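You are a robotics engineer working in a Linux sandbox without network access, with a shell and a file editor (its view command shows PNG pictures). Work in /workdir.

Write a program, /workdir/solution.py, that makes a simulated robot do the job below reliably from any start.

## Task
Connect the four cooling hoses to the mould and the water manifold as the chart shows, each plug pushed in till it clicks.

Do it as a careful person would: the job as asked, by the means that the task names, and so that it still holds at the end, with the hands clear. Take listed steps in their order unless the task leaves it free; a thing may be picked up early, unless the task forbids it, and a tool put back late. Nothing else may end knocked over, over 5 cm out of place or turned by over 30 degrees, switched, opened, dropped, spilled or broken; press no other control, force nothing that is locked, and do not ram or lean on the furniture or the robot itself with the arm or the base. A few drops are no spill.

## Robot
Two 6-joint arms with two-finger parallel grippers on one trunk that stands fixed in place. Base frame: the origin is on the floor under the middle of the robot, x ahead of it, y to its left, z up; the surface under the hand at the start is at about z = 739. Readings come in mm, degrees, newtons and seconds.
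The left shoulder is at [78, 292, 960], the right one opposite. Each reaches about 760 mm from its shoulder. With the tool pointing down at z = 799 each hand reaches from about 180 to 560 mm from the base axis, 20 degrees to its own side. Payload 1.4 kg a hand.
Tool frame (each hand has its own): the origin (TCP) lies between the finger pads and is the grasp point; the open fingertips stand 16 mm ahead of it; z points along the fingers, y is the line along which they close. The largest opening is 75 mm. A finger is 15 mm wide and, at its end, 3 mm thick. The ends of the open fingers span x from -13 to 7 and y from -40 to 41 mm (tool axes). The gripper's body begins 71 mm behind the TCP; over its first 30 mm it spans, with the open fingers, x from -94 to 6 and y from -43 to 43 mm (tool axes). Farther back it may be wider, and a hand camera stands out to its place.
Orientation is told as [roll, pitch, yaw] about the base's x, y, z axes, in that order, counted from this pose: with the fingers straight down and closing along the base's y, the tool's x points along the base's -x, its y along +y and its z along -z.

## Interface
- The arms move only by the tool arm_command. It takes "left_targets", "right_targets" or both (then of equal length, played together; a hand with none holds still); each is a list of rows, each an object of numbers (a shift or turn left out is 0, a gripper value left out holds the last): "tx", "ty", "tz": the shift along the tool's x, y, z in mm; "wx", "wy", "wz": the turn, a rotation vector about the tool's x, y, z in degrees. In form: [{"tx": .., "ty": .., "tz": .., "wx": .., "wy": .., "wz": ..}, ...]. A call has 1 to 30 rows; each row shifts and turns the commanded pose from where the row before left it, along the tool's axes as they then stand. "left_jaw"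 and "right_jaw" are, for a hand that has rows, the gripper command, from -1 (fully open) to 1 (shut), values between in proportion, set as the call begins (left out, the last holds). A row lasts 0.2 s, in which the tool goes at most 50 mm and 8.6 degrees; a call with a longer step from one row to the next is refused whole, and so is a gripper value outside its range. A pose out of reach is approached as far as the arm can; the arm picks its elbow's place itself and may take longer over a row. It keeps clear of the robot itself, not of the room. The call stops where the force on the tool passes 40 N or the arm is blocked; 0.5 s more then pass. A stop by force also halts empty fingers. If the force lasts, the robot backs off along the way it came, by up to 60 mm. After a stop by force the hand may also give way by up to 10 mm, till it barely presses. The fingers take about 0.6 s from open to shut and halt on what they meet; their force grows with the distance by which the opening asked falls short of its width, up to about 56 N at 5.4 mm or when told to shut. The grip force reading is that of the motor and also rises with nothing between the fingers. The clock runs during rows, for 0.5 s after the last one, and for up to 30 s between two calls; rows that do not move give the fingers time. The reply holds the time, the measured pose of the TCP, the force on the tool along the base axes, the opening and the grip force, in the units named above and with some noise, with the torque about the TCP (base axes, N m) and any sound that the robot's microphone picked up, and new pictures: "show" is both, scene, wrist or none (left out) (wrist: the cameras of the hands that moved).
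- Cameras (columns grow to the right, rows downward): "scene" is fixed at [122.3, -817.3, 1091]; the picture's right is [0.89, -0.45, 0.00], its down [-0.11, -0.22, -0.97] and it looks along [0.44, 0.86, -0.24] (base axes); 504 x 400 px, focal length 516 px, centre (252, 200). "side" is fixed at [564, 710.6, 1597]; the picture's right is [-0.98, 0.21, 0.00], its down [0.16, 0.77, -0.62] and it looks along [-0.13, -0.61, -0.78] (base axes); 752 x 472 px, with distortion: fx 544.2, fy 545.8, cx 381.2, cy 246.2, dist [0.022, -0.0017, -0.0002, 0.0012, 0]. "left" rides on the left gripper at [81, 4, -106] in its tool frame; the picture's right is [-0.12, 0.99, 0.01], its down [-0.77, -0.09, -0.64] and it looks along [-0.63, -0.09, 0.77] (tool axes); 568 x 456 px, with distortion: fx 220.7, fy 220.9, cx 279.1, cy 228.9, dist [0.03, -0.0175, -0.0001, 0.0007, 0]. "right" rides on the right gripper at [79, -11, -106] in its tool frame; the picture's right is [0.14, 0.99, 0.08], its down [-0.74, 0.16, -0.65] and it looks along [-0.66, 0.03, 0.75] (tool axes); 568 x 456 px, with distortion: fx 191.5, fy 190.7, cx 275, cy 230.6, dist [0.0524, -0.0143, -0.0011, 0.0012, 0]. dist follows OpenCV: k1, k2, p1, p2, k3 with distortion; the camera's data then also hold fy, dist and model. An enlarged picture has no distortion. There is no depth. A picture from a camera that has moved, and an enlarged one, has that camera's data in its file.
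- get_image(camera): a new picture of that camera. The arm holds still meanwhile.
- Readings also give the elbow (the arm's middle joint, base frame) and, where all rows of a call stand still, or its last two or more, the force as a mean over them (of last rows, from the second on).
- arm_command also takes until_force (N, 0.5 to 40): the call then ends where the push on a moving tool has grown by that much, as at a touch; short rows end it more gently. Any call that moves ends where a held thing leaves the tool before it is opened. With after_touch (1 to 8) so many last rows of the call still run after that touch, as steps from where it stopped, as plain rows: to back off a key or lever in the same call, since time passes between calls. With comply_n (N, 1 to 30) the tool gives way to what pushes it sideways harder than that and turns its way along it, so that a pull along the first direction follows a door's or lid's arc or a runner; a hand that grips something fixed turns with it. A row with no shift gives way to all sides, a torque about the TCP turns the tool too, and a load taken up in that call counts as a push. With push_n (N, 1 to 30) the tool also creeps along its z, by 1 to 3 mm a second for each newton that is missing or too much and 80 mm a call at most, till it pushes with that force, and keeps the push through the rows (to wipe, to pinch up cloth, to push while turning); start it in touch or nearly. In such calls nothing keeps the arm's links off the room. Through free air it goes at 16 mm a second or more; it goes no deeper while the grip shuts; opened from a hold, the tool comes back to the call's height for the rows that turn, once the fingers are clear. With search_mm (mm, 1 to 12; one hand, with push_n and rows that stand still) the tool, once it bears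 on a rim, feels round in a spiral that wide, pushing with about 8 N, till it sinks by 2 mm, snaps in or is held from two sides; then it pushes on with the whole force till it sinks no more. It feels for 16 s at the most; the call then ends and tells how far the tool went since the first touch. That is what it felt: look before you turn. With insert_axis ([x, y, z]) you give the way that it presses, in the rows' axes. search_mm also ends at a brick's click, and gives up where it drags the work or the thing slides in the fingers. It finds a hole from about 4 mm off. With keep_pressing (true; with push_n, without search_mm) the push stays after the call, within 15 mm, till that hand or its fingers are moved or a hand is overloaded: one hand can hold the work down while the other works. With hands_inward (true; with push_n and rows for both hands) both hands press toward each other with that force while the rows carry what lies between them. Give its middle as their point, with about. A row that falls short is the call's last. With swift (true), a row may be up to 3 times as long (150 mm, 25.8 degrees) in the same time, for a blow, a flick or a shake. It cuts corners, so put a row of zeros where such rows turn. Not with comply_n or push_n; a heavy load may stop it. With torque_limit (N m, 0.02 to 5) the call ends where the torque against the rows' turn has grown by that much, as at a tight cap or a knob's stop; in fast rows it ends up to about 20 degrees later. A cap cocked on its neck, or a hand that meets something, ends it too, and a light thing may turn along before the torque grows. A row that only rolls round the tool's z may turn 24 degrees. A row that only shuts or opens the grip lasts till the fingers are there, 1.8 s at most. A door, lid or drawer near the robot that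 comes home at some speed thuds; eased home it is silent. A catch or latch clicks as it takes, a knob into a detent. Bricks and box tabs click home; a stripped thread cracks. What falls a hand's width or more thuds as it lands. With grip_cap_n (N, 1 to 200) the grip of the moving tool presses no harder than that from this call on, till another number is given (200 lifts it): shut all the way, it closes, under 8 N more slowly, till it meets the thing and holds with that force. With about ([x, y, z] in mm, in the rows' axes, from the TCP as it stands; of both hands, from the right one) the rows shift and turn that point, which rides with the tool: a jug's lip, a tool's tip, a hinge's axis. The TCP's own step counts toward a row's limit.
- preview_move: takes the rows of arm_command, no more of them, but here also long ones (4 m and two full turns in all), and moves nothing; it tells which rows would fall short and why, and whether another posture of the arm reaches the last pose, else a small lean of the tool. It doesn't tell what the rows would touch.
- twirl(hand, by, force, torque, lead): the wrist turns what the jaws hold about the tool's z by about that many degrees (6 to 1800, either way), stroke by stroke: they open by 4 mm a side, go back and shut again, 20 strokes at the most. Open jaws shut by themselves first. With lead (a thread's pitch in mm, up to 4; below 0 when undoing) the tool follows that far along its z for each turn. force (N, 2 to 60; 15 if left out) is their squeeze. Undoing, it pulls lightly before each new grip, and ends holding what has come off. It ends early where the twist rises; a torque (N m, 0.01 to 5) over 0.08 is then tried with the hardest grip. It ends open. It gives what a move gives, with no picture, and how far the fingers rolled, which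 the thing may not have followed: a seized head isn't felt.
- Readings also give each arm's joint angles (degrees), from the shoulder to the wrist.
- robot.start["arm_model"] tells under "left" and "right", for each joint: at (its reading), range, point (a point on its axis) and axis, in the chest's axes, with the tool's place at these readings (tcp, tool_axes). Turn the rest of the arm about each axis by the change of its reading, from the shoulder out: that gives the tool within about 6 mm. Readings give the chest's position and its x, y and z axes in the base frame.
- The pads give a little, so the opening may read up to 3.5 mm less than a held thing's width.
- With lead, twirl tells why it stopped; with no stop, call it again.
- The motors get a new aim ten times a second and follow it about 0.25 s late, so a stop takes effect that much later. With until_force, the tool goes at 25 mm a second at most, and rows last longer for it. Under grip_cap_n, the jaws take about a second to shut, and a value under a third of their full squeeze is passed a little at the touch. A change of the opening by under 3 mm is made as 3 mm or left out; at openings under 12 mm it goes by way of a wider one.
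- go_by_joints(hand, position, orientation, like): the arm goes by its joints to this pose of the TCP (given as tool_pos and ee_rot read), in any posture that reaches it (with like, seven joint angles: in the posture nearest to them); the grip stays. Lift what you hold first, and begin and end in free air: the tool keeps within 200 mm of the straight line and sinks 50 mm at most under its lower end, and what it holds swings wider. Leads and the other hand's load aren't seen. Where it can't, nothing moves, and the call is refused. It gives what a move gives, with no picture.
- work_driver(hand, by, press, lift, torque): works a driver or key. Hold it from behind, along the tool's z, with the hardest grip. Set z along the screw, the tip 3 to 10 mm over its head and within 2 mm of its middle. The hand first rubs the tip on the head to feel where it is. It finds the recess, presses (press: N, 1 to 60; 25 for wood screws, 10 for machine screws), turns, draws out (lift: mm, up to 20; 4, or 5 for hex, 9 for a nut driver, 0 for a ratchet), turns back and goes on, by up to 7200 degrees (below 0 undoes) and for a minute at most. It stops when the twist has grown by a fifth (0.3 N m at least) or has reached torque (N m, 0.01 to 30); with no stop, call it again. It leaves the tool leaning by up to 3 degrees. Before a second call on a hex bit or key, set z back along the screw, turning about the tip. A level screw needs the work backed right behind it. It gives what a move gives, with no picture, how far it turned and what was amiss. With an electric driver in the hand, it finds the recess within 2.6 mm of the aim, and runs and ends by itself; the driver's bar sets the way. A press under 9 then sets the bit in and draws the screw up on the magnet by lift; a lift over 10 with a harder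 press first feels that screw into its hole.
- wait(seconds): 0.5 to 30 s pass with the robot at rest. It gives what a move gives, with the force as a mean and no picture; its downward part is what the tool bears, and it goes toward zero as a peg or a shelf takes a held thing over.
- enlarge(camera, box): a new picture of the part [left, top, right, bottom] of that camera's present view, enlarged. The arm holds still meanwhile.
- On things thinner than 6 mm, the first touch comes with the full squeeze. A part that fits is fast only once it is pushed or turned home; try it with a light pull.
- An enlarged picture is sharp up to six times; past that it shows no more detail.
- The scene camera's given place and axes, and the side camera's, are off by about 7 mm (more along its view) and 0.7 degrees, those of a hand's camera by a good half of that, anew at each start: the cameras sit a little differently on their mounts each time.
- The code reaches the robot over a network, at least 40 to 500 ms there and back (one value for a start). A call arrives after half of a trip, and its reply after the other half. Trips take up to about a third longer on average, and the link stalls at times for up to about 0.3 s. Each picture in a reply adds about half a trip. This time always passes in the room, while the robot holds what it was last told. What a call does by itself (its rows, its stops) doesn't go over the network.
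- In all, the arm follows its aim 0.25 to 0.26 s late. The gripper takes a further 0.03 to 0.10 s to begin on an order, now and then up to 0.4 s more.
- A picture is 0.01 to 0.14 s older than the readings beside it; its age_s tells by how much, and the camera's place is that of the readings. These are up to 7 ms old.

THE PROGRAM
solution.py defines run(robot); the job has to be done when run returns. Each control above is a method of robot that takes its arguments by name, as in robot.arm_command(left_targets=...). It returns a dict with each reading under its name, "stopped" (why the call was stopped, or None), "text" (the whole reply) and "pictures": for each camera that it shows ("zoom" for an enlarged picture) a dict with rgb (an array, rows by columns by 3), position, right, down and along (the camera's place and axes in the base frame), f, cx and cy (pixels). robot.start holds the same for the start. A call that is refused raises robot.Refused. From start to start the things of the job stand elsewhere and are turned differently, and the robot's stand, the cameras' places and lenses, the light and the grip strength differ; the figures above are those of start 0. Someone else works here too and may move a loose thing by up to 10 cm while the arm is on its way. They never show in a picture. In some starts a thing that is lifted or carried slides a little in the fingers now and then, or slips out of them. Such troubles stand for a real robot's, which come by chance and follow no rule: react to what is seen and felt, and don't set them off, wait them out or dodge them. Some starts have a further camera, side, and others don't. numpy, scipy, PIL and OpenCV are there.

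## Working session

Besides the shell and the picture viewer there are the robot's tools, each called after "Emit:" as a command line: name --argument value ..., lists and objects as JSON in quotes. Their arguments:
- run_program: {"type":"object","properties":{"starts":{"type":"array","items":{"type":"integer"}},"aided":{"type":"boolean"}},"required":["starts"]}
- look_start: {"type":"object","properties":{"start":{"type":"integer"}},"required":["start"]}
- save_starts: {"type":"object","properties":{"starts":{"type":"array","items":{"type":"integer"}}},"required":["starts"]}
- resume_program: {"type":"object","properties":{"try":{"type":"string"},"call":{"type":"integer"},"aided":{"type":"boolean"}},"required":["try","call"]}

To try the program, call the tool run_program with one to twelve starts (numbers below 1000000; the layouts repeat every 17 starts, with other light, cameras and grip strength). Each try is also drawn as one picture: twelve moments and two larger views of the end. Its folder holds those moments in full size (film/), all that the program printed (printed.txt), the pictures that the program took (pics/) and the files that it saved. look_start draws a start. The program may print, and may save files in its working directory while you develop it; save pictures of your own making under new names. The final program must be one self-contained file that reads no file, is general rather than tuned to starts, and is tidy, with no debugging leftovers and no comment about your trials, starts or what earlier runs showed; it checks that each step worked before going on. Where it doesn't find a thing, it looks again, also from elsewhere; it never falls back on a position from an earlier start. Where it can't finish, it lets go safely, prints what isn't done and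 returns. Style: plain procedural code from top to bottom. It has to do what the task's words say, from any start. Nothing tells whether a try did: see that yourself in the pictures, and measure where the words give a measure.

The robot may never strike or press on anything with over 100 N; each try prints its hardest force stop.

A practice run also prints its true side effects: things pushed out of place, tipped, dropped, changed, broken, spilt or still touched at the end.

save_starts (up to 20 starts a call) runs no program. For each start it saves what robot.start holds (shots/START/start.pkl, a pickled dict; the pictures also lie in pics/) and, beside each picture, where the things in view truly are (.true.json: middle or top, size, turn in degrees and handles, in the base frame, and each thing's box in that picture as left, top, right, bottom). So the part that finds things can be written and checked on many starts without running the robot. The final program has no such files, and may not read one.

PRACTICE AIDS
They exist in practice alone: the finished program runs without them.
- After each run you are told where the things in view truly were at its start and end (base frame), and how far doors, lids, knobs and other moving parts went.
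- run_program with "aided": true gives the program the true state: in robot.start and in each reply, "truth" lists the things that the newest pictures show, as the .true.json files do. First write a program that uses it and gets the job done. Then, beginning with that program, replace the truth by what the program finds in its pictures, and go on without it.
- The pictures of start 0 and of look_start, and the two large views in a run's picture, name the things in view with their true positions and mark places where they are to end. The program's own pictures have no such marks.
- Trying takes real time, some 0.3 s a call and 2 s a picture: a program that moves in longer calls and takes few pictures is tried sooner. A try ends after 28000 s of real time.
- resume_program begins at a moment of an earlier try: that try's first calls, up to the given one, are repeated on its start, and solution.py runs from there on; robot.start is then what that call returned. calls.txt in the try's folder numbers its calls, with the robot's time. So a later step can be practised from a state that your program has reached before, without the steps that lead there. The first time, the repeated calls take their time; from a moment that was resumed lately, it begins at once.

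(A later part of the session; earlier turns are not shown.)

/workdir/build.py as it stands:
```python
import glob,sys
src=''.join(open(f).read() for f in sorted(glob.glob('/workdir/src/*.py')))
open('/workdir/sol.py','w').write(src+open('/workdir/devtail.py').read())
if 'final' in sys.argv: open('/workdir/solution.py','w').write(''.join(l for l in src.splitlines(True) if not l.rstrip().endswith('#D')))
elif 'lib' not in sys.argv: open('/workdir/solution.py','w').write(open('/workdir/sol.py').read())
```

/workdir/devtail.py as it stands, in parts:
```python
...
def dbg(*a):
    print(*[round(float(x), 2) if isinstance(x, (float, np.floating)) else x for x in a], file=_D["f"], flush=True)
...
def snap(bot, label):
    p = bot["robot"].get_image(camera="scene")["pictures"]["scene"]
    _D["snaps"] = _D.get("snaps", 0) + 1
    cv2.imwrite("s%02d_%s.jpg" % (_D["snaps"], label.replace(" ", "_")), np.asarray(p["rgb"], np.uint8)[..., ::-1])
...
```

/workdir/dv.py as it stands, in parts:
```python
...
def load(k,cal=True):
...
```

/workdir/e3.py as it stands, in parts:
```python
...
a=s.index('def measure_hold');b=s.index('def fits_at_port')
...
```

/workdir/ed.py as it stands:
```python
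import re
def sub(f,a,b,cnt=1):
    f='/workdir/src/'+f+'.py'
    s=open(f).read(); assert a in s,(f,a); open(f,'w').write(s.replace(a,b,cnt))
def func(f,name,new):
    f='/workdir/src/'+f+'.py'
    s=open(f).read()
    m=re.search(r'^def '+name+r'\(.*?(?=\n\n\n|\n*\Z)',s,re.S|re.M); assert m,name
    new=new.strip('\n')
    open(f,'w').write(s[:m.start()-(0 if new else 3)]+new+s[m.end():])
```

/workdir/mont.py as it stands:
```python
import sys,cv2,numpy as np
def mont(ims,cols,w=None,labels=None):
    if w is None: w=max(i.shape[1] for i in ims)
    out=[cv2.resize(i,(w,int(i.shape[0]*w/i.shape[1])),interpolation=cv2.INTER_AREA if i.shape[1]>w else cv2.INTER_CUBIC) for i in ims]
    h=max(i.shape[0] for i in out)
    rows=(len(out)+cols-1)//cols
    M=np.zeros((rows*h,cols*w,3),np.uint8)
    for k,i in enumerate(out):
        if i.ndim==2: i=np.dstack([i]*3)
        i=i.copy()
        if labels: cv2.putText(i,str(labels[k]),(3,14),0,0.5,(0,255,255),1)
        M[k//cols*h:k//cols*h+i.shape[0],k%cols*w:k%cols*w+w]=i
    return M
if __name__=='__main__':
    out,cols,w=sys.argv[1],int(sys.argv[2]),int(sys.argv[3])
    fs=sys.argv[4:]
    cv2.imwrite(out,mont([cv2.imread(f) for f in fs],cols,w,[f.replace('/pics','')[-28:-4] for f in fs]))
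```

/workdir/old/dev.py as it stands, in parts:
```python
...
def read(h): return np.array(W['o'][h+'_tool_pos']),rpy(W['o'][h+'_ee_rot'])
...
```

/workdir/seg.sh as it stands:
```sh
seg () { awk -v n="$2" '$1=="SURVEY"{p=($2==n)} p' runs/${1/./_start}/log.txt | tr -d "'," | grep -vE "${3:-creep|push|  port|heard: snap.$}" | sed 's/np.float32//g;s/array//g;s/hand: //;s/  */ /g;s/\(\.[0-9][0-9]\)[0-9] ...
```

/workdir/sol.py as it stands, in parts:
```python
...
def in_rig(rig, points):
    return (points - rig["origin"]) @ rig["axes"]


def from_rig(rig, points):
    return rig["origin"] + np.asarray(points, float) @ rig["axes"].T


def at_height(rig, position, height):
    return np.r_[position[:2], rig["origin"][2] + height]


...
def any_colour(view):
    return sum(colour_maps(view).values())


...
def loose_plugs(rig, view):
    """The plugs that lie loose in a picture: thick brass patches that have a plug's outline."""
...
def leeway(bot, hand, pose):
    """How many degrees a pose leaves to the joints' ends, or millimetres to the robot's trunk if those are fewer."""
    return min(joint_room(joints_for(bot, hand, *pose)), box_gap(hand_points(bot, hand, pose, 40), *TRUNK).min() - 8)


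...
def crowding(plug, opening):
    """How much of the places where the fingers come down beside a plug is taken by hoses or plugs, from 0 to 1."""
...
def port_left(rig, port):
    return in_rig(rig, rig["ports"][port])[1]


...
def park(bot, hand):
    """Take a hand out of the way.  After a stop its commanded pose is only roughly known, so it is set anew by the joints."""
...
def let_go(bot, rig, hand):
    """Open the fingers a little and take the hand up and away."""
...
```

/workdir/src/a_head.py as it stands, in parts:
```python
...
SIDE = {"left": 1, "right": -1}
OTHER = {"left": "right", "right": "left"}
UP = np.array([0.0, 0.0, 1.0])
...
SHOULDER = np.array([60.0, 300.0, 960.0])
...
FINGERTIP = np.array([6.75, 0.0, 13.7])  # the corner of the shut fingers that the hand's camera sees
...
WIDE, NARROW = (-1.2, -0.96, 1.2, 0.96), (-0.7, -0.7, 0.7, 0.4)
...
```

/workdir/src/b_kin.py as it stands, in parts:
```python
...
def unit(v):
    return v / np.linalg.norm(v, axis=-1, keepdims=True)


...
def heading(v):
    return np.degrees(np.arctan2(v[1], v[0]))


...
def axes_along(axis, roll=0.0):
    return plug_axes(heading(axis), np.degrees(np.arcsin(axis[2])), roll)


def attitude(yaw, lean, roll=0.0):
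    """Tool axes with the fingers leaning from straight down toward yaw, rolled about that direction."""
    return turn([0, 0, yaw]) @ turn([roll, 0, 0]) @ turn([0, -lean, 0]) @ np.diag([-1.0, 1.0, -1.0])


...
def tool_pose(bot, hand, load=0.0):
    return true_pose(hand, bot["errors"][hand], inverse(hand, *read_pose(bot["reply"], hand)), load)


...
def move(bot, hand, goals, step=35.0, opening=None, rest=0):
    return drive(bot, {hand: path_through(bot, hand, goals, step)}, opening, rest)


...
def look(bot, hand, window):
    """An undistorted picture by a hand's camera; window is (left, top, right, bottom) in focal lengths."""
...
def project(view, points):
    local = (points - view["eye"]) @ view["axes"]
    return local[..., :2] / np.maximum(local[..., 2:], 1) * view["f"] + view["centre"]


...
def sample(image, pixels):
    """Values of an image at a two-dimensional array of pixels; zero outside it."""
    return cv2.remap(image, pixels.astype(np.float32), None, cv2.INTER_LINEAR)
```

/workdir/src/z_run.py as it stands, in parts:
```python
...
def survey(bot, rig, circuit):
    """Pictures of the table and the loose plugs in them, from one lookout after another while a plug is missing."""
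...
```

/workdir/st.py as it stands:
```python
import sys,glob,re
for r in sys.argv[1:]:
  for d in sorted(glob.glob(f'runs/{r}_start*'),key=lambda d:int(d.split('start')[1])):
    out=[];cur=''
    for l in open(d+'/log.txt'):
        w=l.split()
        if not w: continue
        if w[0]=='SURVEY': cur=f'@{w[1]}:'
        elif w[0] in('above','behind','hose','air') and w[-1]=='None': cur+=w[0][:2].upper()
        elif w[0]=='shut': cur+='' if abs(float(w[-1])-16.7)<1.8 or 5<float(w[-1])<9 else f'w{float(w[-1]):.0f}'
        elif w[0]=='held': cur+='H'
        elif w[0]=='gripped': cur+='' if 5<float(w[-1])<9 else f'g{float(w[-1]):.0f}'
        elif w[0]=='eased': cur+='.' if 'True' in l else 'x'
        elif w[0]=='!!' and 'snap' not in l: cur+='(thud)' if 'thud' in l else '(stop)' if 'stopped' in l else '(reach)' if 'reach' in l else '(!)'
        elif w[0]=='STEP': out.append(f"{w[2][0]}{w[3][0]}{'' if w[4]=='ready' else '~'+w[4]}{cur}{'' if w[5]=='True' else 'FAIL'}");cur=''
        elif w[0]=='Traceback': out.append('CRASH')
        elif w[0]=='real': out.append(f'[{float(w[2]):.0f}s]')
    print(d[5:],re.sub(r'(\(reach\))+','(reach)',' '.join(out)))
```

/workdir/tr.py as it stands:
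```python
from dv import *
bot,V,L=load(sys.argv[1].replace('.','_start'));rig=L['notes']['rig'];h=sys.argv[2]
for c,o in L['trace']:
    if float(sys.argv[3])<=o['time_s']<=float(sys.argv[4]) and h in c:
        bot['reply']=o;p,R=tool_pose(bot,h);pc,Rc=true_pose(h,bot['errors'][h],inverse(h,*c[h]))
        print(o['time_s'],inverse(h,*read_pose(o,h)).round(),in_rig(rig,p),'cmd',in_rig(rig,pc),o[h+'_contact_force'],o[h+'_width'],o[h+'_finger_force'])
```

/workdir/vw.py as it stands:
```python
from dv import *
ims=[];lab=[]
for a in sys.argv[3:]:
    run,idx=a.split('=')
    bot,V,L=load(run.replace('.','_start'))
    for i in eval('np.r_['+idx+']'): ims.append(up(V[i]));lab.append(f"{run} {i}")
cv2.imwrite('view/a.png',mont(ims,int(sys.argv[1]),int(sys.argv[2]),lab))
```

```bash
cd /workdir && python3 st.py 031; ls runs/031_start57 | grep jpg | tr '\n' ' '; grep -n "SURVEY\|^options\|  lay\|STEP\|!!" runs/031_start57/log.txt | tail -22 | tr -d "'," | cut -c1-210
```

```text
031_start53 5r~lay@50: 2l~lay@57: 2l~lay@64: 2l@71:. 6l~fetch@83:. 3r@103:. 5r~fetch@115:. 1l~lay@135: Fl@142:. 4l~lay@154: Rl@161:. 4l@173:. 1l@185:. [1424s]
031_start54 2l@50:. 6l~fetch@62:. 3r~lay@79: 3r@86:. 5r~fetch@98:(reach)FAIL 5r~fetch@116:. Fl@133:. 4l~lay@145: Rl@152:. 4l@164:. 1l@176:. [1398s]
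031_start55 2l@56:. 6l~fetch@68:. 3r@85:. 5r~fetch@97:. 1l~lay@114: Fr@121:. Rr~lay@133: 4l~lay@140: Rr@147:. 4l@159:. 1l@171:. [1381s]
031_start56 2l@50:. 6l~fetch@62:. 3r~lay@79: 3r~lay@86: 3r@93:. 5r~fetch@105:. Fr~lay@122: Fr@129:. 4l~lay@141: Rr~lay@148: Rr@155:. 4r@167:FAIL 4l@180:. 1l@192:. [1456s]
031_start57 1l~lay@50: 2l@57:. 6l~fetch@69:. 3r~lay@86: 3r@93:. 5r~fetch@105:. Fr~lay@122: Fr@129:. Rr@141:. 4r~lay@153:w22 [1352s]
031_start58 2l@50:. 6l~fetch@62:. 3r@79:x. 5r~fetch@96:. Fr@113:. Rr@125:. 4l@137:. 1l@149:. [1215s]
031_start59 2l@51:. 6l~fetch@63:. 5r~lay@80: 5l@87:. 3l~fetch@99:w0FAIL 3l~fetch@108:. 1l~lay@125: Fl@132:. Rr@160:. 4l@172:. 1l@184:. [1400s]
031_start60 2l@50:. 6l~fetch@62:. 3r@79:FAIL 3r@90:. 5r~fetch@102:. 1l~lay@119: Fr@126:. Rr~lay@138: Rr@145:. 4l@157:. 1r@169:x. [1468s]
031_start61 Fl~lay@50: 2l@57:. 6l~fetch@69:. 5r@86:(stop)x. 3l~fetch@99:. 1l~lay@119: Fl@126:. Rr@138:. 4l@150:. 1l@162:. [1303s]
031_start62 2l@50:. 6l~fetch@62:. 5r~lay@79: 5l@86:. 3l~fetch@98:w10. 1l~lay@118: Fl@125:. Rr@137:. 4l@149:. 1l@161:. [1332s]
031_start66 1l~lay@50: Fr~lay@57: 2l@64:. 6l~fetch@80:. 3l@109:ABFAIL 3l@118:ABFAIL 3l~lay@135: 3l@154:. 5r~fetch@166:. Fr@183:. Rr~lay@195: 4l~lay@202: Rl@209:. 4l~lay@221: 4l@230:. 1l@242:. [1602s]
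031_start68 2l@50:. 6l~fetch@62:. 3r@79:. 5r~fetch@91:. 1l~lay@108: Fl@115:. Rl@127:. 4l@139:. 1l@151:. [1273s]
s01_after_1.jpg s02_show_2.jpg s03_after_2.jpg s04_offered.jpg s05_show_6.jpg s06_after_6.jpg s07_after_3.jpg s08_show_3.jpg s09_after_3.jpg s10_offered.jpg s11_show_5.jpg s12_after_5.jpg s13_after_FLOW.jpg s14_show_FLOW.jpg s15_after_FLOW.jpg s16_show_RETURN.jpg s17_after_RETURN.jpg s18_after_4.jpg 156:SURVEY 105 call 316 4 [(b -180 -196 10 -106 98) (b -120 367 9 84 97) (r -66 -376 9 -84 93) (r -129 168 9 77 93)]
157:options [(7 5 r True -62) (43 5 l True -62) (54 FLOW r False -196) (61 FLOW l False -196) (83 RETURN r True -376) (94 RETURN r False -376)]
200:   !! t 648.0 call 385 [heard: snap]
203:STEP - 5 right fetch True
204:SURVEY 122 call 397 4 [(b -178 -197 10 -106 98) (b -118 367 9 84 97) (r -129 168 9 77 93) (r -66 -376 9 -85 93)]
205:options [(14 FLOW r False -197) (22 FLOW l False -197) (43 RETURN r True -376) (54 RETURN r False -376) (105 4 l False 168) (107 4 r False 168)]
206:  lay FLOW r [-178.3 -196.8    9.9] (155 array([-120.  -316.8    9.7]) -87 right 16)
215:STEP - FLOW right lay True
216:SURVEY 129 call 425 4 [(b -119 -320 9 -92 98) (r -66 -375 9 -84 93) (b -114 247 9 81 89) (r -129 167 10 77 85)]
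217:options [(1 FLOW r True -320) (13 FLOW r False -320) (43 RETURN r True -375) (54 RETURN r False -375) (108 4 l False 167) (112 4 r False 167)]
251:   !! t 798.0 call 469 [heard: snap]
254:STEP - FLOW right ready True
255:SURVEY 141 call 481 4 [(r -66 -375 9 -84 93) (r -135 166 9 77 93) (b -108 222 9 70 88)]
256:options [(10 RETURN r True -375) (14 RETURN r False -375) (70 4 l False 166) (72 4 r False 166) (84 4 r True 166) (85 1 l True 222)]
292:   !! t 894.3 call 527 [heard: snap]
295:STEP - RETURN right ready True
296:SURVEY 153 call 539 4 [(r -154 129 9 69 95) (b -116 188 10 62 90)]
297:options [(20 4 r True 129) (21 4 l True 129) (28 4 l False 129) (29 4 r False 129) (45 1 l True 188) (48 1 r True 188)]
306:STEP - 4 right lay True
308:SURVEY 162 call 594 20 []
309:options []
310:   !! t 1006.8 call 595 [heard: thud thud]
```

```bash
cd /workdir && . ./seg.sh; W=200; seg 031.57 153 "push"; python3 tr.py 031.57 right 905 960 | cut -c1-150; python3 vw.py 3 520 031.57=153,157,159,162,164,168
```

```text
SURVEY 153 call 539 4 [(r -154 129 9 69 95) (b -116 188 10 62 90)]
options [(20 4 r True 129) (21 4 l True 129) (28 4 l False 129) (29 4 r False 129) (45 1 l True 188) (48 1 r True 188)]
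 above 157 [(([-149. 157.3 11.2]) [(0.98)])]
 behind 158 [-149.2 157.7 9.7] 2.75 0.96 0.63 [0 35.0 0 44.0 7 30]
 creep 47.0 [-0.4 -1.6 5.4]
 creep 38.0 [ 1.5 -2.7 6.2]
 creep 30.0 [ 0.1 -0.1 2.2]
 creep 23.0 [ 0.2 -0.1 1.4]
 down 159 [-2.7 -0.8 -1.2]
 shut 22.1
STEP - 4 right lay True
 seated RETURN [(0.0 0.0) (0.56 0.9)]
906.2 [-15.  -3. 127.  17.  -2.  -7.] [ -61.5 -317.2  180.4] cmd [ -61.4 -315.2  180. ] [-1.8, 0.1, -2.7] 26.1 0.1
909.5 [20. 14. 83. 80.  4. 18.] [-151.  -129.5  261.9] cmd [-150.4 -126.5  260.1] [-0.8, -1.5, -0.5] 0.0 37.7
922.8 [ 52.  47.  56.  62.   0. -19.] [-154.   126.5  154.7] cmd [-154.1  129.1  150. ] [-1.6, -1.2, -0.9] 44.6 0.0
927.4 [ 47.  28. 114.  -3. -12. -21.] [-159.9  105.5   81.9] cmd [-159.8  106.7   76.3] [-0.3, 0.4, 0.5] 29.6 0.0
928.8 [ 47.  30. 111.   2. -12. -22.] [-158.8  107.    75.7] cmd [-158.2  110.2   71.7] [-0.9, -1.4, 0.5] 29.6 0.1
929.9 [ 47.  31. 111.   0. -12. -22.] [-158.3  109.    67.2] cmd [-158.1  110.7   61.7] [-0.1, 0.0, 0.9] 29.6 0.1
931.2 [ 47.  33. 111.  -1. -12. -22.] [-156.1  108.6   58.9] cmd [-158.1  111.1   52.7] [-1.4, -0.3, 1.5] 29.6 0.0
932.6 [ 47.  35. 111.  -4. -12. -22.] [-157.8  111.3   46.9] cmd [-159.3  113.2   40.7] [0.3, -0.6, 0.8] 29.6 0.1
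933.9 [ 47.  36. 111.  -5. -12. -22.] [-157.7  111.7   39.2] cmd [-159.3  113.6   32.6] [-0.1, -0.5, 0.7] 29.6 0.1
936.0 [ 47.  39. 112. -10. -12. -22.] [-156.5  114.2   17.4] cmd [-159.1  114.8    5.6] [-1.0, -2.8, 3.9] 29.6 0.5
943.0 [ 47.  40. 112. -10. -12. -22.] [-156.1  115.    17.2] cmd [-159.1  114.8    5.6] [-0.8, -1.4, 4.8] 22.1 50.3
945.8 [ 47.  35. 112.  -5. -12. -22.] [-160.7  106.    36.9] cmd [-156.5  115.1   42.1] [2.3, 1.5, -2.1] 21.8 50.1
948.5 [47. 30. 96. 18.  6.  1.] [-115.6  106.4  122.9] cmd [-111.9  117.2  125.9] [-3.4, -4.2, -1.5] 21.6 49.9
951.0 [ 47.  43. 103.  -2.   6.   1.] [-113.7  109.8   18.7] cmd [-111.9  117.2   16.6] [-1.0, -0.5, 0.8] 21.4 50.1
952.5 [ 47.  42. 104.  -3.   6.   1.] [-114.4  106.3   18.2] cmd [-113.8  109.8   18.7] [0.8, 2.2, -1.1] 27.5 0.9
954.0 [ 47.  37. 105.   1.   6.   1.] [-121.9   97.    44.4] cmd [-119.6  103.1   47.3] [2.7, 2.4, -0.8] 27.5 0.6
956.0 [47. 21. 98. 26.  6.  1.] [-134.9   81.8  174.2] cmd [-130.7   90.4  179.9] [-1.4, -1.2, -2.6] 27.5 1.2
959.3 [21. 14. 83. 79.  4. 18.] [-149.2 -128.   261.6] cmd [-150.4 -126.5  260.1] [-0.3, -0.2, -2.0] 23.4 49.7
```

View /workdir/view/a.png

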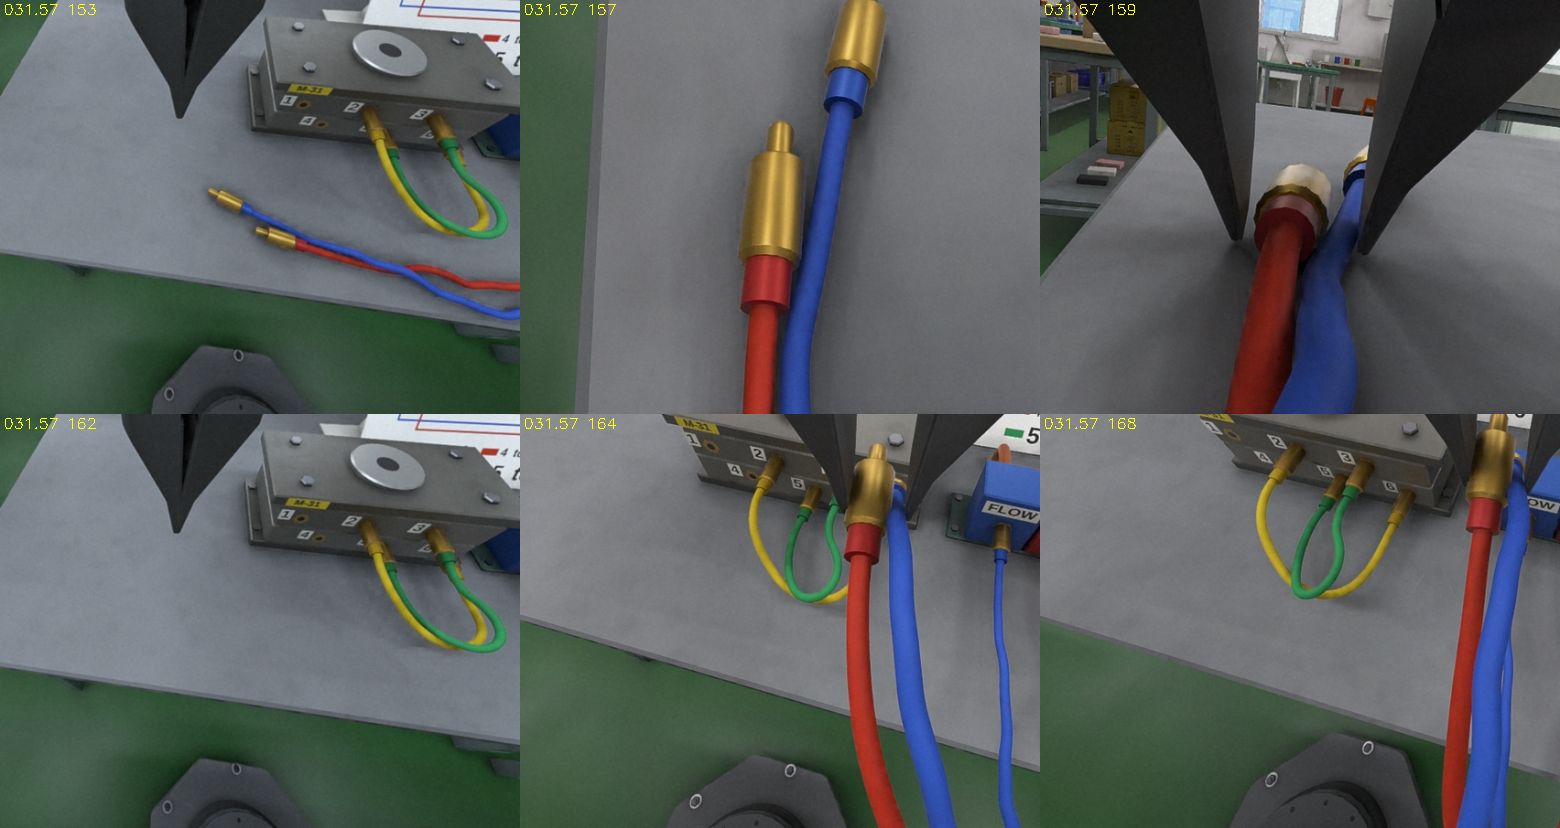

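```bash
cd /workdir && cat > cr.py <<'EOF'
from dv import *
import re
def sides(plug):
    view, axes = plug["view"], axes_along(plug["axis"])
    out=[]
    for s in (1,-1):
        back, left = np.meshgrid(np.arange(-48, -24, 3), s*np.arange(9,24,2.))
        points = plug["tip"] + np.dstack([back, left, np.full(back.shape, -3)]) @ axes.T
        beside = np.abs(unit(np.cross(points - view["eye"], plug["axis"])) @ (plug["tip"] - view["eye"])) > 10.5
        out.append(''.join(str(int(min(9,x*10))) for x in np.sum(sample(any_colour(view), project(view, points)) * beside,axis=1) / (beside.sum(axis=1) + .1)))
    return out
n=0
for d in sorted(glob.glob('runs/02[78]_start*')+glob.glob('runs/03[01]_start*')):
    bot,V,L=load(os.path.basename(d));rig=dict(L['notes']['rig'],seated={})
    cur=None
    for l in open(d+'/log.txt'):
        w=l.split()
        if w[:1]==['above'] and w[-1]!='None':
            cur=[int(w[1]),np.array(re.findall(r'-?\d+\.\d*',l)[:3],float),None]
        elif w[:1]==['behind'] and cur: cur[2]=l[l.rfind('['):].strip()
        elif w[:1]==['shut'] and cur:
            ps=loose_plugs(rig,V[cur[0]]); n+=1
            p=min(ps,key=lambda p:np.linalg.norm(in_rig(rig,p['tip'])-cur[1]))
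            c=[crowding(p,x) for x in (30,22)]
            if max(c)>0.07 or abs(float(w[-1])-17)>1.8: print(d[5:],cur[0],'%.2f %.2f'%tuple(c),*sides(p),cur[2],w[-1])
            cur=None
        elif w[:1]==['STEP']: cur=None
print(n)
EOF
python3 cr.py
```

```text
027_start22 172 0.28 0.12 00000000 00169995 [0, 35.0, 0, 44.0, 7, 22] 16.1
027_start27 54 0.08 0.03 00000000 00012222 [0, 33, 0, 34, 7, 22] 18.0
027_start27 117 0.19 0.16 00000000 03334444 [0, 35.0, 0, 44.0, 7, 22] 17.8
027_start29 159 0.38 0.45 00000000 07996310 [0, 35.0, 0, 44.0, 7, 30] 17.1
027_start32 54 0.26 0.23 03555544 00000000 [0, 33, 0, 34, 7, 22] 17.7
027_start32 61 0.17 0.08 00000000 00135444 [180, 0, 0, 26, 7, 22] 17.7
027_start32 96 0.66 0.65 02346666 09999100 [0, 35.0, 0, 44.0, 7, 30] 17.1
027_start32 115 0.55 0.42 00134677 04699631 [0, 35.0, 0, 44.0, 7, 22] 17.1
027_start32 129 0.42 0.33 00999930 00000000 [0, 35.0, 0, 44.0, 7, 22] 17.4
027_start35 143 0.14 0.11 00000000 02222333 [0, 0, 8, 28, 7, 22] 17.1
028_start23 156 0.40 0.47 00000000 08997200 [0, 35.0, 0, 44.0, 7, 30] 17.2
028_start26 97 0.43 0.36 00000000 01899820 [0, 35.0, 0, 44.0, 7, 22] 17.4
028_start27 54 0.08 0.03 00000000 00012222 [0, 33, 0, 34, 7, 22] 18.0
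028_start32 54 0.25 0.21 01555544 00000000 [0, 33, 0, 34, 7, 22] 17.4
028_start32 61 0.22 0.17 00000000 01355443 [180, 0, 0, 26, 7, 22] 17.4
028_start34 54 0.07 0.00 00000000 00001689 [0, 35.0, 0, 44.0, 7, 22] 17.3
028_start36 80 0.16 0.01 00000000 00015898 [0, 35.0, 0, 44.0, 7, 22] 17.3
028_start39 174 0.33 0.16 00000000 00279983 [0, 35.0, 0, 44.0, 7, 22] 16.2
028_start45 169 0.38 0.49 00000000 09998000 [0, 35.0, 0, 44.0, 7, 30] 16.6
030_start46 157 0.37 0.46 00000000 06896310 [0, 35.0, 0, 44.0, 7, 30] 16.8
030_start49 54 0.09 0.08 01111138 00000000 [0, 33, 0, 34, 7, 30] 17.6
030_start49 61 0.27 0.16 00000000 00367665 [180, 0, 0, 26, 7, 22] 17.9
030_start49 160 0.18 0.07 00055555 00000000 [0, 35.0, 0, 44.0, 7, 22] 17.6
030_start49 219 0.00 0.00 00000000 00000000 [0, 35.0, -8, 44.0, 7, 30] 20.2
030_start52 145 0.16 0.14 00000000 02233333 [0, 0, 8, 28, 7, 22] 17.1
030_start63 157 0.37 0.42 00000000 06896310 [0, 35.0, 0, 44.0, 7, 30] 16.9
030_start69 145 0.11 0.09 00000000 01222233 [0, 0, 8, 28, 7, 30] 17.0
031_start53 75 0.26 0.38 00000000 09962000 [0, 35.0, 0, 44.0, 7, 30] 16.8
031_start56 145 0.13 0.00 00000000 00003799 [0, 15, 0, 30, 7, 22] 16.5
031_start56 171 0.38 0.47 00000000 06996410 [0, 35.0, 0, 44.0, 7, 30] 16.2
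031_start57 157 0.41 0.47 00000000 08998200 [0, 35.0, 0, 44.0, 7, 30] 22.1
031_start62 153 0.37 0.49 00000000 09997000 [0, 35.0, 0, 44.0, 7, 30] 16.8
031_start66 54 0.26 0.24 02455555 00000000 [0, 33, 0, 34, 7, 22] 17.6
031_start66 61 0.20 0.18 00000000 00444333 [180, 0, 0, 26, 7, 22] 17.8
031_start68 54 0.08 0.00 00000000 00001689 [0, 35.0, 0, 44.0, 7, 22] 17.4
476
```

```bash
cd /workdir && cp -r src old/src031 && cat > e31.py <<'EOF'
from ed import *
func('g_act','let_go','''def let_go(bot, rig, hand):
    """Open the fingers, only a little as long as they may stand between other plugs, and take the hand up and away."""
    (position, tool), width = tool_pose(bot, hand), min(bot["reply"][hand + "_width"], 75)
    away = unit(UP - tool[:, 2])
    move(bot, hand, [(position, tool)], opening=26 if width < 19.5 else max(width, 38), rest=3)
    move(bot, hand, [(position + 30 * away, tool)], step=10)
    move(bot, hand, [(at_height(rig, position + 30 * (away - tool[:, 2]), 180), tool)], step=20, opening=max(width, 42))
    if hand in bot["stopped"]:
        park(bot, hand)
''')
EOF
python3 e31.py; cat > b5.py <<'EOF'
snap(bot, "before")
port = "RETURN"
start = port_left(rig, port) - 80
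for hand in ("right", "left"):
    poses = []
    for left in np.arange(start, start + 700, 25):
        point = from_rig(rig, [np.interp(left, [50, 200], [-170, -100]), left, -3])
        yaw = max(-90, heading(point - SHOULDER * [1, SIDE[hand], 1]) - 100)
        tools = [attitude(yaw, lean) for lean in range(0, 41, 5)]
        poses += [pose for pose in [(point - tool @ FINGERTIP, tool) for tool in tools] if leeway(bot, hand, pose) > 5][:1]
    dbg(hand, len(poses), in_rig(rig, poses[0][0]), in_rig(rig, poses[-1][0]))
    park(bot, OTHER[hand])
    move(bot, hand, [(poses[0][0] + 120 * UP, poses[0][1]), (poses[0][0] + 30 * UP, poses[0][1])], opening=0)
    for i in range(0, len(poses), 4):
        ok = move(bot, hand, poses[i:i + 4], step=9)
        dbg(i, ok, in_rig(rig, tool_pose(bot, hand)[0]), in_rig(rig, poses[i:i + 4][-1][0]), bot["reply"][hand + "_contact_force"], look(bot, hand, WIDE)["n"])
        snap(bot, hand + str(i))
        if not ok: break
    let_go(bot, rig, hand)
    park(bot, hand)
    snap(bot, hand + "end")
survey(bot, rig, circuit)
EOF
CALL=595 python3 res.py 031_start57 "{'2':'yellow','6':'yellow','3':'green','5':'green','FLOW':'blue','RETURN':'red'}" b5.py
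```

```text
time at that call 1006.8
```

Emit:
resume_program --try "031_start57" --call 595 --aided true

```text
start 57: the program ran to its end; ended at 1124 s after 78 calls; force stops 0; side effects: none; picture: runs/032_start57/film.png
truly, at the start (base frame, mm): blue hose middle [349.0, -16.0, 747.0]; blue hose plug middle [358.0, 267.0, 752.0], turned 11.0 degrees; blue hose plug middle [303.0, -297.0, 752.0], turned -12.0 degrees; red hose middle [388.0, -174.0, 747.0]; red hose plug middle [406.0, 100.0, 752.0], turned -10.0 degrees; red hose plug middle [401.0, -448.0, 752.0], turned -179.0 degrees; yellow hose middle [486.0, 106.0, 748.0]; yellow hose plug middle [479.0, 251.0, 752.0], turned 19.0 degrees; yellow hose plug middle [464.0, -42.0, 752.0], turned 172.0 degrees; green hose middle [467.0, -404.0, 752.0]; green hose plug middle [458.0, -266.0, 752.0], turned -179.0 degrees; green hose plug middle [479.0, -533.0, 752.0], turned -36.0 degrees
truly, at the end (base frame, mm): blue hose middle [273.0, -257.0, 656.0]; blue hose plug middle [205.0, -229.0, 402.0], turned -8.0 degrees; blue hose plug middle [470.0, -322.0, 789.0], turned -106.0 degrees; red hose middle [278.0, -297.0, 671.0]; red hose plug middle [210.0, -253.0, 431.0], turned -28.0 degrees; red hose plug middle [461.0, -393.0, 789.0], turned -103.0 degrees; yellow hose middle [415.0, -117.0, 791.0]; yellow hose plug middle [487.0, -182.0, 782.0], turned -98.0 degrees; yellow hose plug middle [501.0, -60.0, 820.0], turned 104.0 degrees; green hose middle [415.0, -122.0, 800.0]; green hose plug middle [496.0, -101.0, 782.0], turned 83.0 degrees; green hose plug middle [491.0, -142.0, 820.0], turned 95.0 degrees
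```

```bash
cd /workdir && cut -c1-170 runs/032_start57/log.txt; python3 vw.py 4 400 032.57=0,1,2,3,4,5,6,7
```

```text
right 23 [-169.1 -402.8   10.7] [-116.7  149.2   10.7]
0 True [-157.3 -347.7   17.8] [-169.1 -327.8   10.7] [1.0, -2.3, 0.3] 0
4 True [-147.5 -266.1   17.9] [-169.1 -227.8   10.7] [-0.7, -11.0, 8.5] 1
8 True [-124.7 -198.    17.7] [-167.5 -127.4   10.7] [3.6, -20.1, 5.3] 2
   !! t 1027.3 call 14 ['stopped in row 12 (right hand): the arm was blocked; the commanded pose is now the measured one']
12 False [-134.  -198.8   24.4] [-166.1  -26.6   10.7] [-3.4, -4.6, 2.8] 3
  by joints right None [-0.5  0.1 -1.3]
left 21 [-170.5 -217.5   11.8] [-99.1 272.2  10.7]
0 True [-167.1 -161.7   19. ] [-170.  -146.4   12.3] [-3.5, 2.9, 1.9] 4
4 True [-165.9  -63.3   18.3] [-169.3  -51.6   11.2] [-0.4, 1.0, 1.0] 5
8 True [-161.9   23.    17.8] [-167.3   47.2   10.7] [2.8, -7.3, 3.9] 6
12 True [-119.1  127.4   15.7] [-120.6  147.2   10.7] [-0.9, -3.2, 2.2] 7
16 True [-92.6 239.5  15.5] [-99.1 247.2  10.7] [0.4, 0.1, 0.7] 8
20 True [-93.1 258.3  15. ] [-99.1 272.2  10.7] [1.4, -2.8, 2.9] 9
SURVEY 10 call 78 20 []
real time 1042.73 cpu 16.82 calls 78
```

View /workdir/view/a.png

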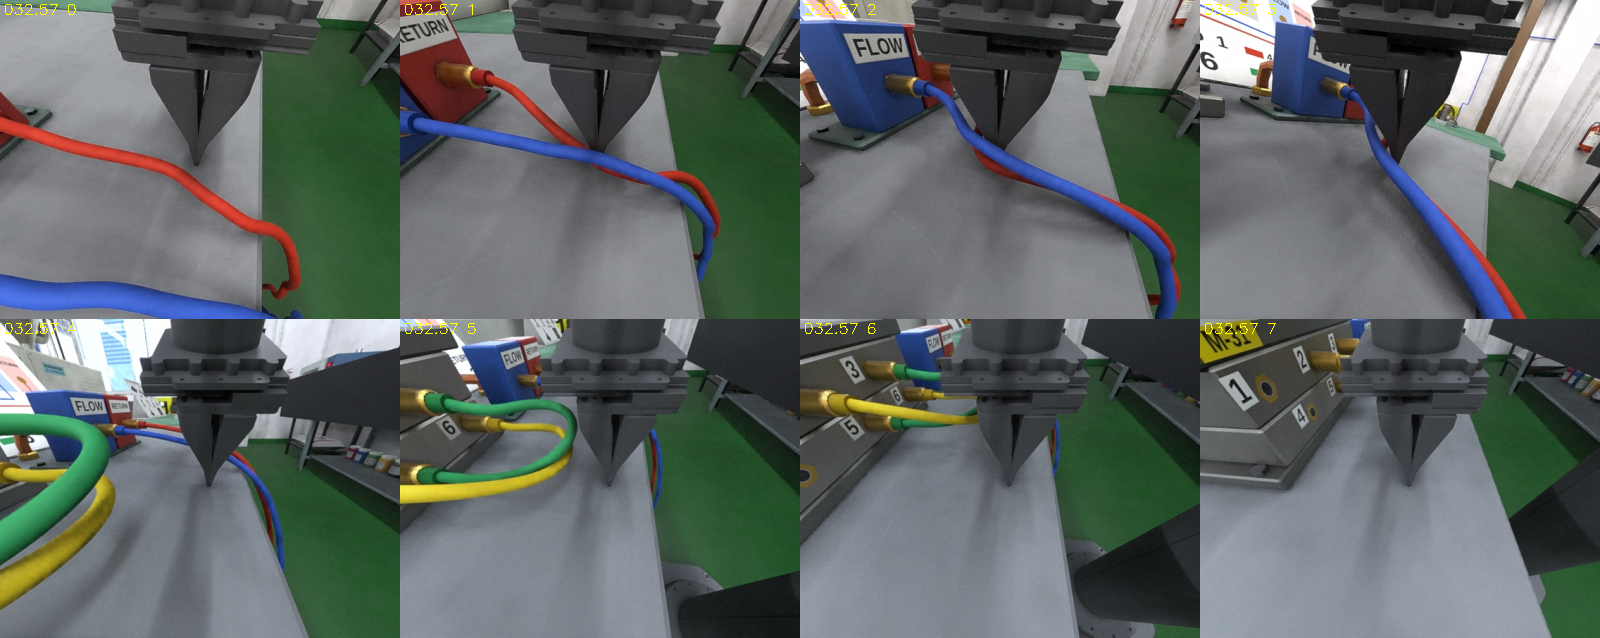

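```bash
cd /workdir && python3 build.py; . ./seg.sh; W=170; seg 031.54 98 | tail -n +3; echo; seg 031.56 167 "push" | tail -n +2 | grep -v "creep [234][0-9]\."; echo; seg 031.59 99 | tail -n +3; echo; seg 031.60 79 "creep" | tail -n +3; python3 vw.py 4 400 031.66=111,113,122,124 031.59=106,107 031.60=87,88
```

```text
 hose 102 28 (([-187.2 -68. 22. ]) 30 15 160)
 astride 104 [ 0.2 -3.2 -2.8]
 shut 7.0
 aim [105.2 32. ]
 air 105 (([-185. 136.6 150.5]) ([ 4.8 -3.8 4.4]) ([-3.3 -3.9]) [(0.67) (0.87) (0.74)])
 down 108 [-1. 1. 0.8]
 shut 17.0
 down 109 [-3.4 0.1 -2.7]
 shut 17.0
 hold 110 0.87 [ 40. 0.7 -28.9] [ 0.9 -20.5] 0.6 0.87 0.82 0.16
 fits 19.62 10.55
 !! t 537.8 call 344 [right hand out of reach approached as far as the arm can: row 3 (row 3: the arm would meet the other arm; short by 2.0 mm and 3.0 degrees)]
 by joints right None [0.8 0. 0.9]
STEP - 5 right fetch False
 seated 3 [(0.79 0.1) (0.75 0.7)]

options [(22 4 r True 131) (29 4 l False 131) (31 4 r False 131) (43 1 l True 165) (54 1 l False 165) (56 1 r False 165)]
 above 171 [(([-167.4 159.5 10.1]) [(0.96)])]
 behind 172 [-167.3 159.2 9.7] 1.84 0.96 0.52 [0 35.0 0 44.0 7 30]
 down 173 [-11.4 -2.3 -2.2]
 shut 16.2
 creep 9.0 [-3.5 -0.9 -0.8]
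 creep 6.0 [-5.6 -1.4 -3.6]
 creep 3.0 [-1. -1.2 -0.7]
 creep 0.0 [-1.3 -0.3 -0.9]
 port 174 0.95 [-0. -2. -0.4]
 port 175 0.93 [ 0. -1.6 -0.8]
 port 176 0.94 [-0. -3. -0.4]
 port 177 0.92 [ 0. -0.6 0.8]
 hold 174 0.86 [ 31.4 0.2 -13.5] [0.2 1.7] 0.74 0.86 0.84 0.72
 fits -3.17 -3.17
STEP - 4 right ready False
 seated RETURN [(0.18 0.4) (0.76 -0.5)]

 hose 103 28 (([-157.9 1.9 22. ]) 0 50 120)
 astride 105 [14.5 -8.6 -8.6]
 shut 0.0
STEP - 3 left fetch False
 seated 5 [(0.79 1.9) (0.74 1.5)]

 above 83 [(([ -61.9 -352.3 9.8]) [(0.98)])]
 behind 84 [ -61.8 -352.9 8.2] 2.58 0.98 0.73 [0 35.0 0 44.0 7 30]
 down 85 [ 0.5 -0.5 -1.5]
 shut 17.4
 port 86 0.92 [-0. -0.8 0.4]
 port 87 0.91 [0. 1.2 0.6]
 port 88 0.93 [-0. -2.6 0.4]
 port 89 0.34 [-0. -2.8 -1.4]
 hold 86 0.29 [ 34.3 1.6 -19.7] [ 2.8 -11.2] 0.29 0.14 0.07 0.3
STEP - 3 right ready False
```

View /workdir/view/a.png

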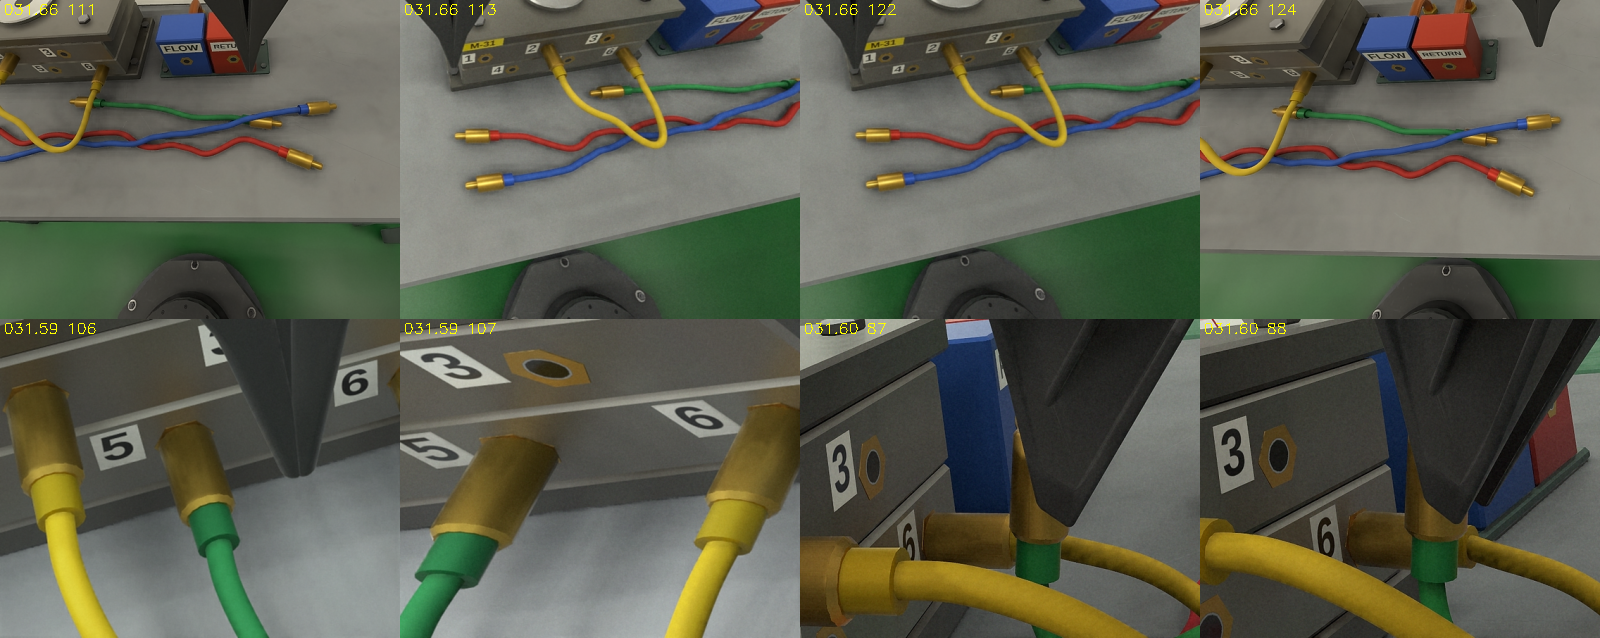

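```bash
cd /workdir && python3 build.py final && cat > lint.py <<'EOF'
import ast,re,builtins
s=open('solution.py').read(); t=ast.parse(s)
print(len(s.splitlines()),'lines')
for i,l in enumerate(s.splitlines(),1):
    if len(l)>124: print('long',i,len(l),l.strip()[:70])
    if re.search(r'\b(dbg|snap|note|_D|trace|keep|truth|open)\(|_D\[|_LIMIT',l): print('debug',i,l)
names=[n.name for n in t.body if isinstance(n,ast.FunctionDef)]+[x.id for n in t.body if isinstance(n,ast.Assign) for tt in n.targets for x in ast.walk(tt) if isinstance(x,ast.Name)]
loads=[x.id for x in ast.walk(t) if isinstance(x,ast.Name) and isinstance(x.ctx,ast.Load)]
print('unused',[n for n in names if n not in loads])
imports=[(a.asname or a.name) for n in t.body if isinstance(n,(ast.Import,ast.ImportFrom)) for a in n.names]
for f in t.body:
    if isinstance(f,ast.FunctionDef):
        st={x.id for x in ast.walk(f) if isinstance(x,ast.Name) and isinstance(x.ctx,ast.Store)}|{x.arg for x in ast.walk(f) if isinstance(x,ast.arg)}|{x.name for x in ast.walk(f) if isinstance(x,ast.FunctionDef) and x is not f}
        ld={x.id for x in ast.walk(f) if isinstance(x,ast.Name) and isinstance(x.ctx,ast.Load)}
        if st-ld-{'_'}: print(f.name,'unused',st-ld-{'_'})
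        u=ld-st-set(names)-set(imports)-set(dir(builtins))
        if u: print(f.name,'UNDEFINED',u)
        if st&set(names): print(f.name,'shadows',st&set(names))
print('blank runs',len(re.findall(r'\n\n\n\n',s)), len(re.findall(r'\n\n\n ',s)))
EOF
python3 lint.py
```

```text
1625 lines
debug 86     return axis * np.degrees(np.arctan2(sine, (np.trace(matrix) - 1) / 2)) / max(sine, 1e-12)
debug 381     agreement = max(np.trace(found.T @ expected_turn) for found in cv2.decomposeEssentialMat(essential[:3])[:2])
long 626 126 curves.append(anchor_at(rig, port) + (3 - 2 * share) * share ** 2 * (r
long 777 126 plugs += [dict(plug, view=view) for plug in fits if plug["scores"][0] 
long 809 126 return max((plug for plug in plugs if np.mean(plug["scores"]) > 0.45),
long 815 133 maps = [cv2.GaussianBlur(colour_maps(view)[rig["seated"][port]], (0, 0
long 938 127 if all(in_free_air(bot, rig, hand, pose) for pose in poses) and (shunn
long 1097 126 if costs[i] + extra < best[0] and (not taker or can_take(bot, later, t
long 1134 126 """Take a hand out of the way.  After a stop its commanded pose is onl
long 1404 129 rocking = np.array([turn(angle * inward) @ UP * (0 < angle <= 360) for
long 1500 128 circuit = read_chart(look_at(bot, hand, from_rig(rig, [[280, MANIFOLD 
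unused ['run']
ring_pixels shadows {'outline'}
run UNDEFINED {'refusal'}
blank runs 0 0
```

```bash
cd /workdir && grep -v '#D$' src/*.py | awk -F: '{f=$1; sub(/^[^:]*:/,""); if (length($0)>120) print f": "$0}' | sed 's#src/##'
```

```text
a_head.py: BLOCKS = [(0, (0, -125, -50), (130, 125, 96)), (0, (-4, -144, -50), (134, 144, 14)), (0, (-4, -144, 96), (134, 144, 110)),
b_kin.py:     return [(start[0] + share * (end[0] - start[0]), turn(share * swing) @ start[1]) for share in np.linspace(0, 1, count)]
d_rig.py:         curves.append(anchor_at(rig, port) + (3 - 2 * share) * share ** 2 * (rig["ports"][mate] - rig["ports"][port]) + bulge)
e_plug.py:         view["maps"] = {colour: strength * (np.abs(wrap(hue - middle)) < width) for colour, (middle, width) in HUES.items()}
e_plug.py:         scores = np.array([contrast(view, colour, spot + shifts, axes, rig["size"], 2.2).mean(axis=1) for colour in HUES])
e_plug.py:         plugs += [dict(plug, view=view) for plug in fits if plug["scores"][0] > (0.6 if plug["colour"] == "yellow" else 0.47)]
e_plug.py:         radii = np.array([sample(thickness, project(view, spots[None]))[0] * ((spots - view["eye"]) @ view["axes"][:, 2])
e_plug.py:             scores = np.mean([contrast(view, colour, spot + shifts, axes, rig["size"], 3) for view in views], axis=(0, 2))
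e_plug.py:     return max((plug for plug in plugs if np.mean(plug["scores"]) > 0.45), key=lambda plug: sum(plug["scores"]), default=None)
e_plug.py:     maps = [cv2.GaussianBlur(colour_maps(view)[rig["seated"][port]], (0, 0), 3.5 * view["f"] / np.linalg.norm(view["eye"] - line[0]))
e_plug.py:         if all(np.linalg.norm((middle_of(plug) - middle_of(other))[:2]) > (30 if plug["colour"] == other["colour"] else 14)
f_plan.py:     """The cheapest grasp of a lying plug as (cost, grasp); with ready, only such that it can go straight into a port."""
f_plan.py:     holds = [(0, HOLD_LEAN, HOLD_BACK)] if ready else [(0, 33, 34), (0, 15, 30), (0, 0, 28), (180, 0, 26), (180, 25, 22)]
f_plan.py:     """Like grasp_pose, for a plug in the air and with the hand rolled about it as far as need be.  None if none fits."""
f_plan.py:         if all(in_free_air(bot, rig, hand, pose) for pose in poses) and (shunned is None or cdist(points, shunned).min() > 22):
f_plan.py:     """The grasps by which the other hand takes a plug from the front and this one takes it back from behind, or None."""
f_plan.py:         front = grasp_in_air(bot, rig, OTHER[hand], plug, dict(FROM_THE_FRONT, lean=FROM_THE_FRONT["lean"] - tilt), holder)
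f_plan.py:         held = {"tip": tool.T @ [HOLD_BACK * rig["size"], 0, -8], "axis": tool.T @ [1, 0, 0], "roll": -SIDE[hand] * roll}
f_plan.py:             yield (distance + 150 * unchanged + 2 * pushed_back + 2 * abs(swing) + 3 * max(step["least_left"] - left, 0),
f_plan.py:     sprung = [(turn([0, 0, angle]) @ axis, shift / 2) for angle, shift in itertools.product({-spring, spring}, repeat=2)]
f_plan.py:     """The cost and the tool's pose of laying a plug in a free place from which a hand can take it when its turn comes."""
f_plan.py:     costs += 1000 * np.mean(taken * (np.linalg.norm(np.cross(patches - plug["tip"], plug["axis"]), axis=2) > 13), axis=1)
f_plan.py:             if costs[i] + extra < best[0] and (not taker or can_take(bot, later, taker, middles[i], frames[i, :, 0], spring)):
g_act.py:     """Take a hand out of the way.  After a stop its commanded pose is only roughly known, so it is set anew by the joints."""
g_act.py:     """Look at the step's plug from above and from behind, and mend the step by that.  False if it is no longer there."""
g_act.py:     guess = dict(plug, tip=nearer[contrast(behind, plug["colour"], nearer, plug["axis"], size, 2.2).mean(axis=1).argmax()])
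g_act.py:         aim, reach = aim - [1, 1.1] * np.degrees(np.arcsin(plug["axis"] @ ideal[:, 1:])), np.linalg.norm(plug["tip"] - out)
g_act.py:     """Get hold of the plug that hangs over the table's edge: lift its hose, pass it to the other hand and take it back."""
g_act.py:         picked = close_on(bot, hand, position + tool_pose(bot, helper)[0] - front[0], tool, upward, FROM_BEHIND["opening"])
g_act.py:         position = at_height(rig, rig["ports"][port] - 35 * rig["axes"][:, 0] - distance * turn([0, 0, yaw])[:, 0], height)
g_act.py:     best = sum(contrast(side, colour, middles + 27 * axes, axes, rig["size"], 2).mean(axis=1) for side in sides).argmax()
g_act.py:     """How the plug lies in the fingers before its port, as the free hand sees it from several sides.  None if unclear."""
g_act.py:     rocking = np.array([turn(angle * inward) @ UP * (0 < angle <= 360) for angle in range(0, 421, 60)]) @ arm_chain(hand, q)[1].T
z_run.py:     for stance, margin in itertools.product((STANCES[-1], (420, 250, 1100, -10, 60), (330, 120, 1050, 0, 65)), (170, 300)):
z_run.py:             circuit = read_chart(look_at(bot, hand, from_rig(rig, [[280, MANIFOLD + left, 170] for left in (-90, 90)]), margin))
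z_run.py:     """See that the plugs in some ports sit home.  One that stands out is pushed in; an empty port counts as free again."""
z_run.py:         move(bot, step["hand"], [(step["grip"]["position"] + lift * UP, step["grip"]["tool"]) for lift in (30, 8)], step=10)
z_run.py:         print("Not connected:", ", ".join(port for port in PORTS if port not in rig["seated"] or port in rig["unlatched"]))
```

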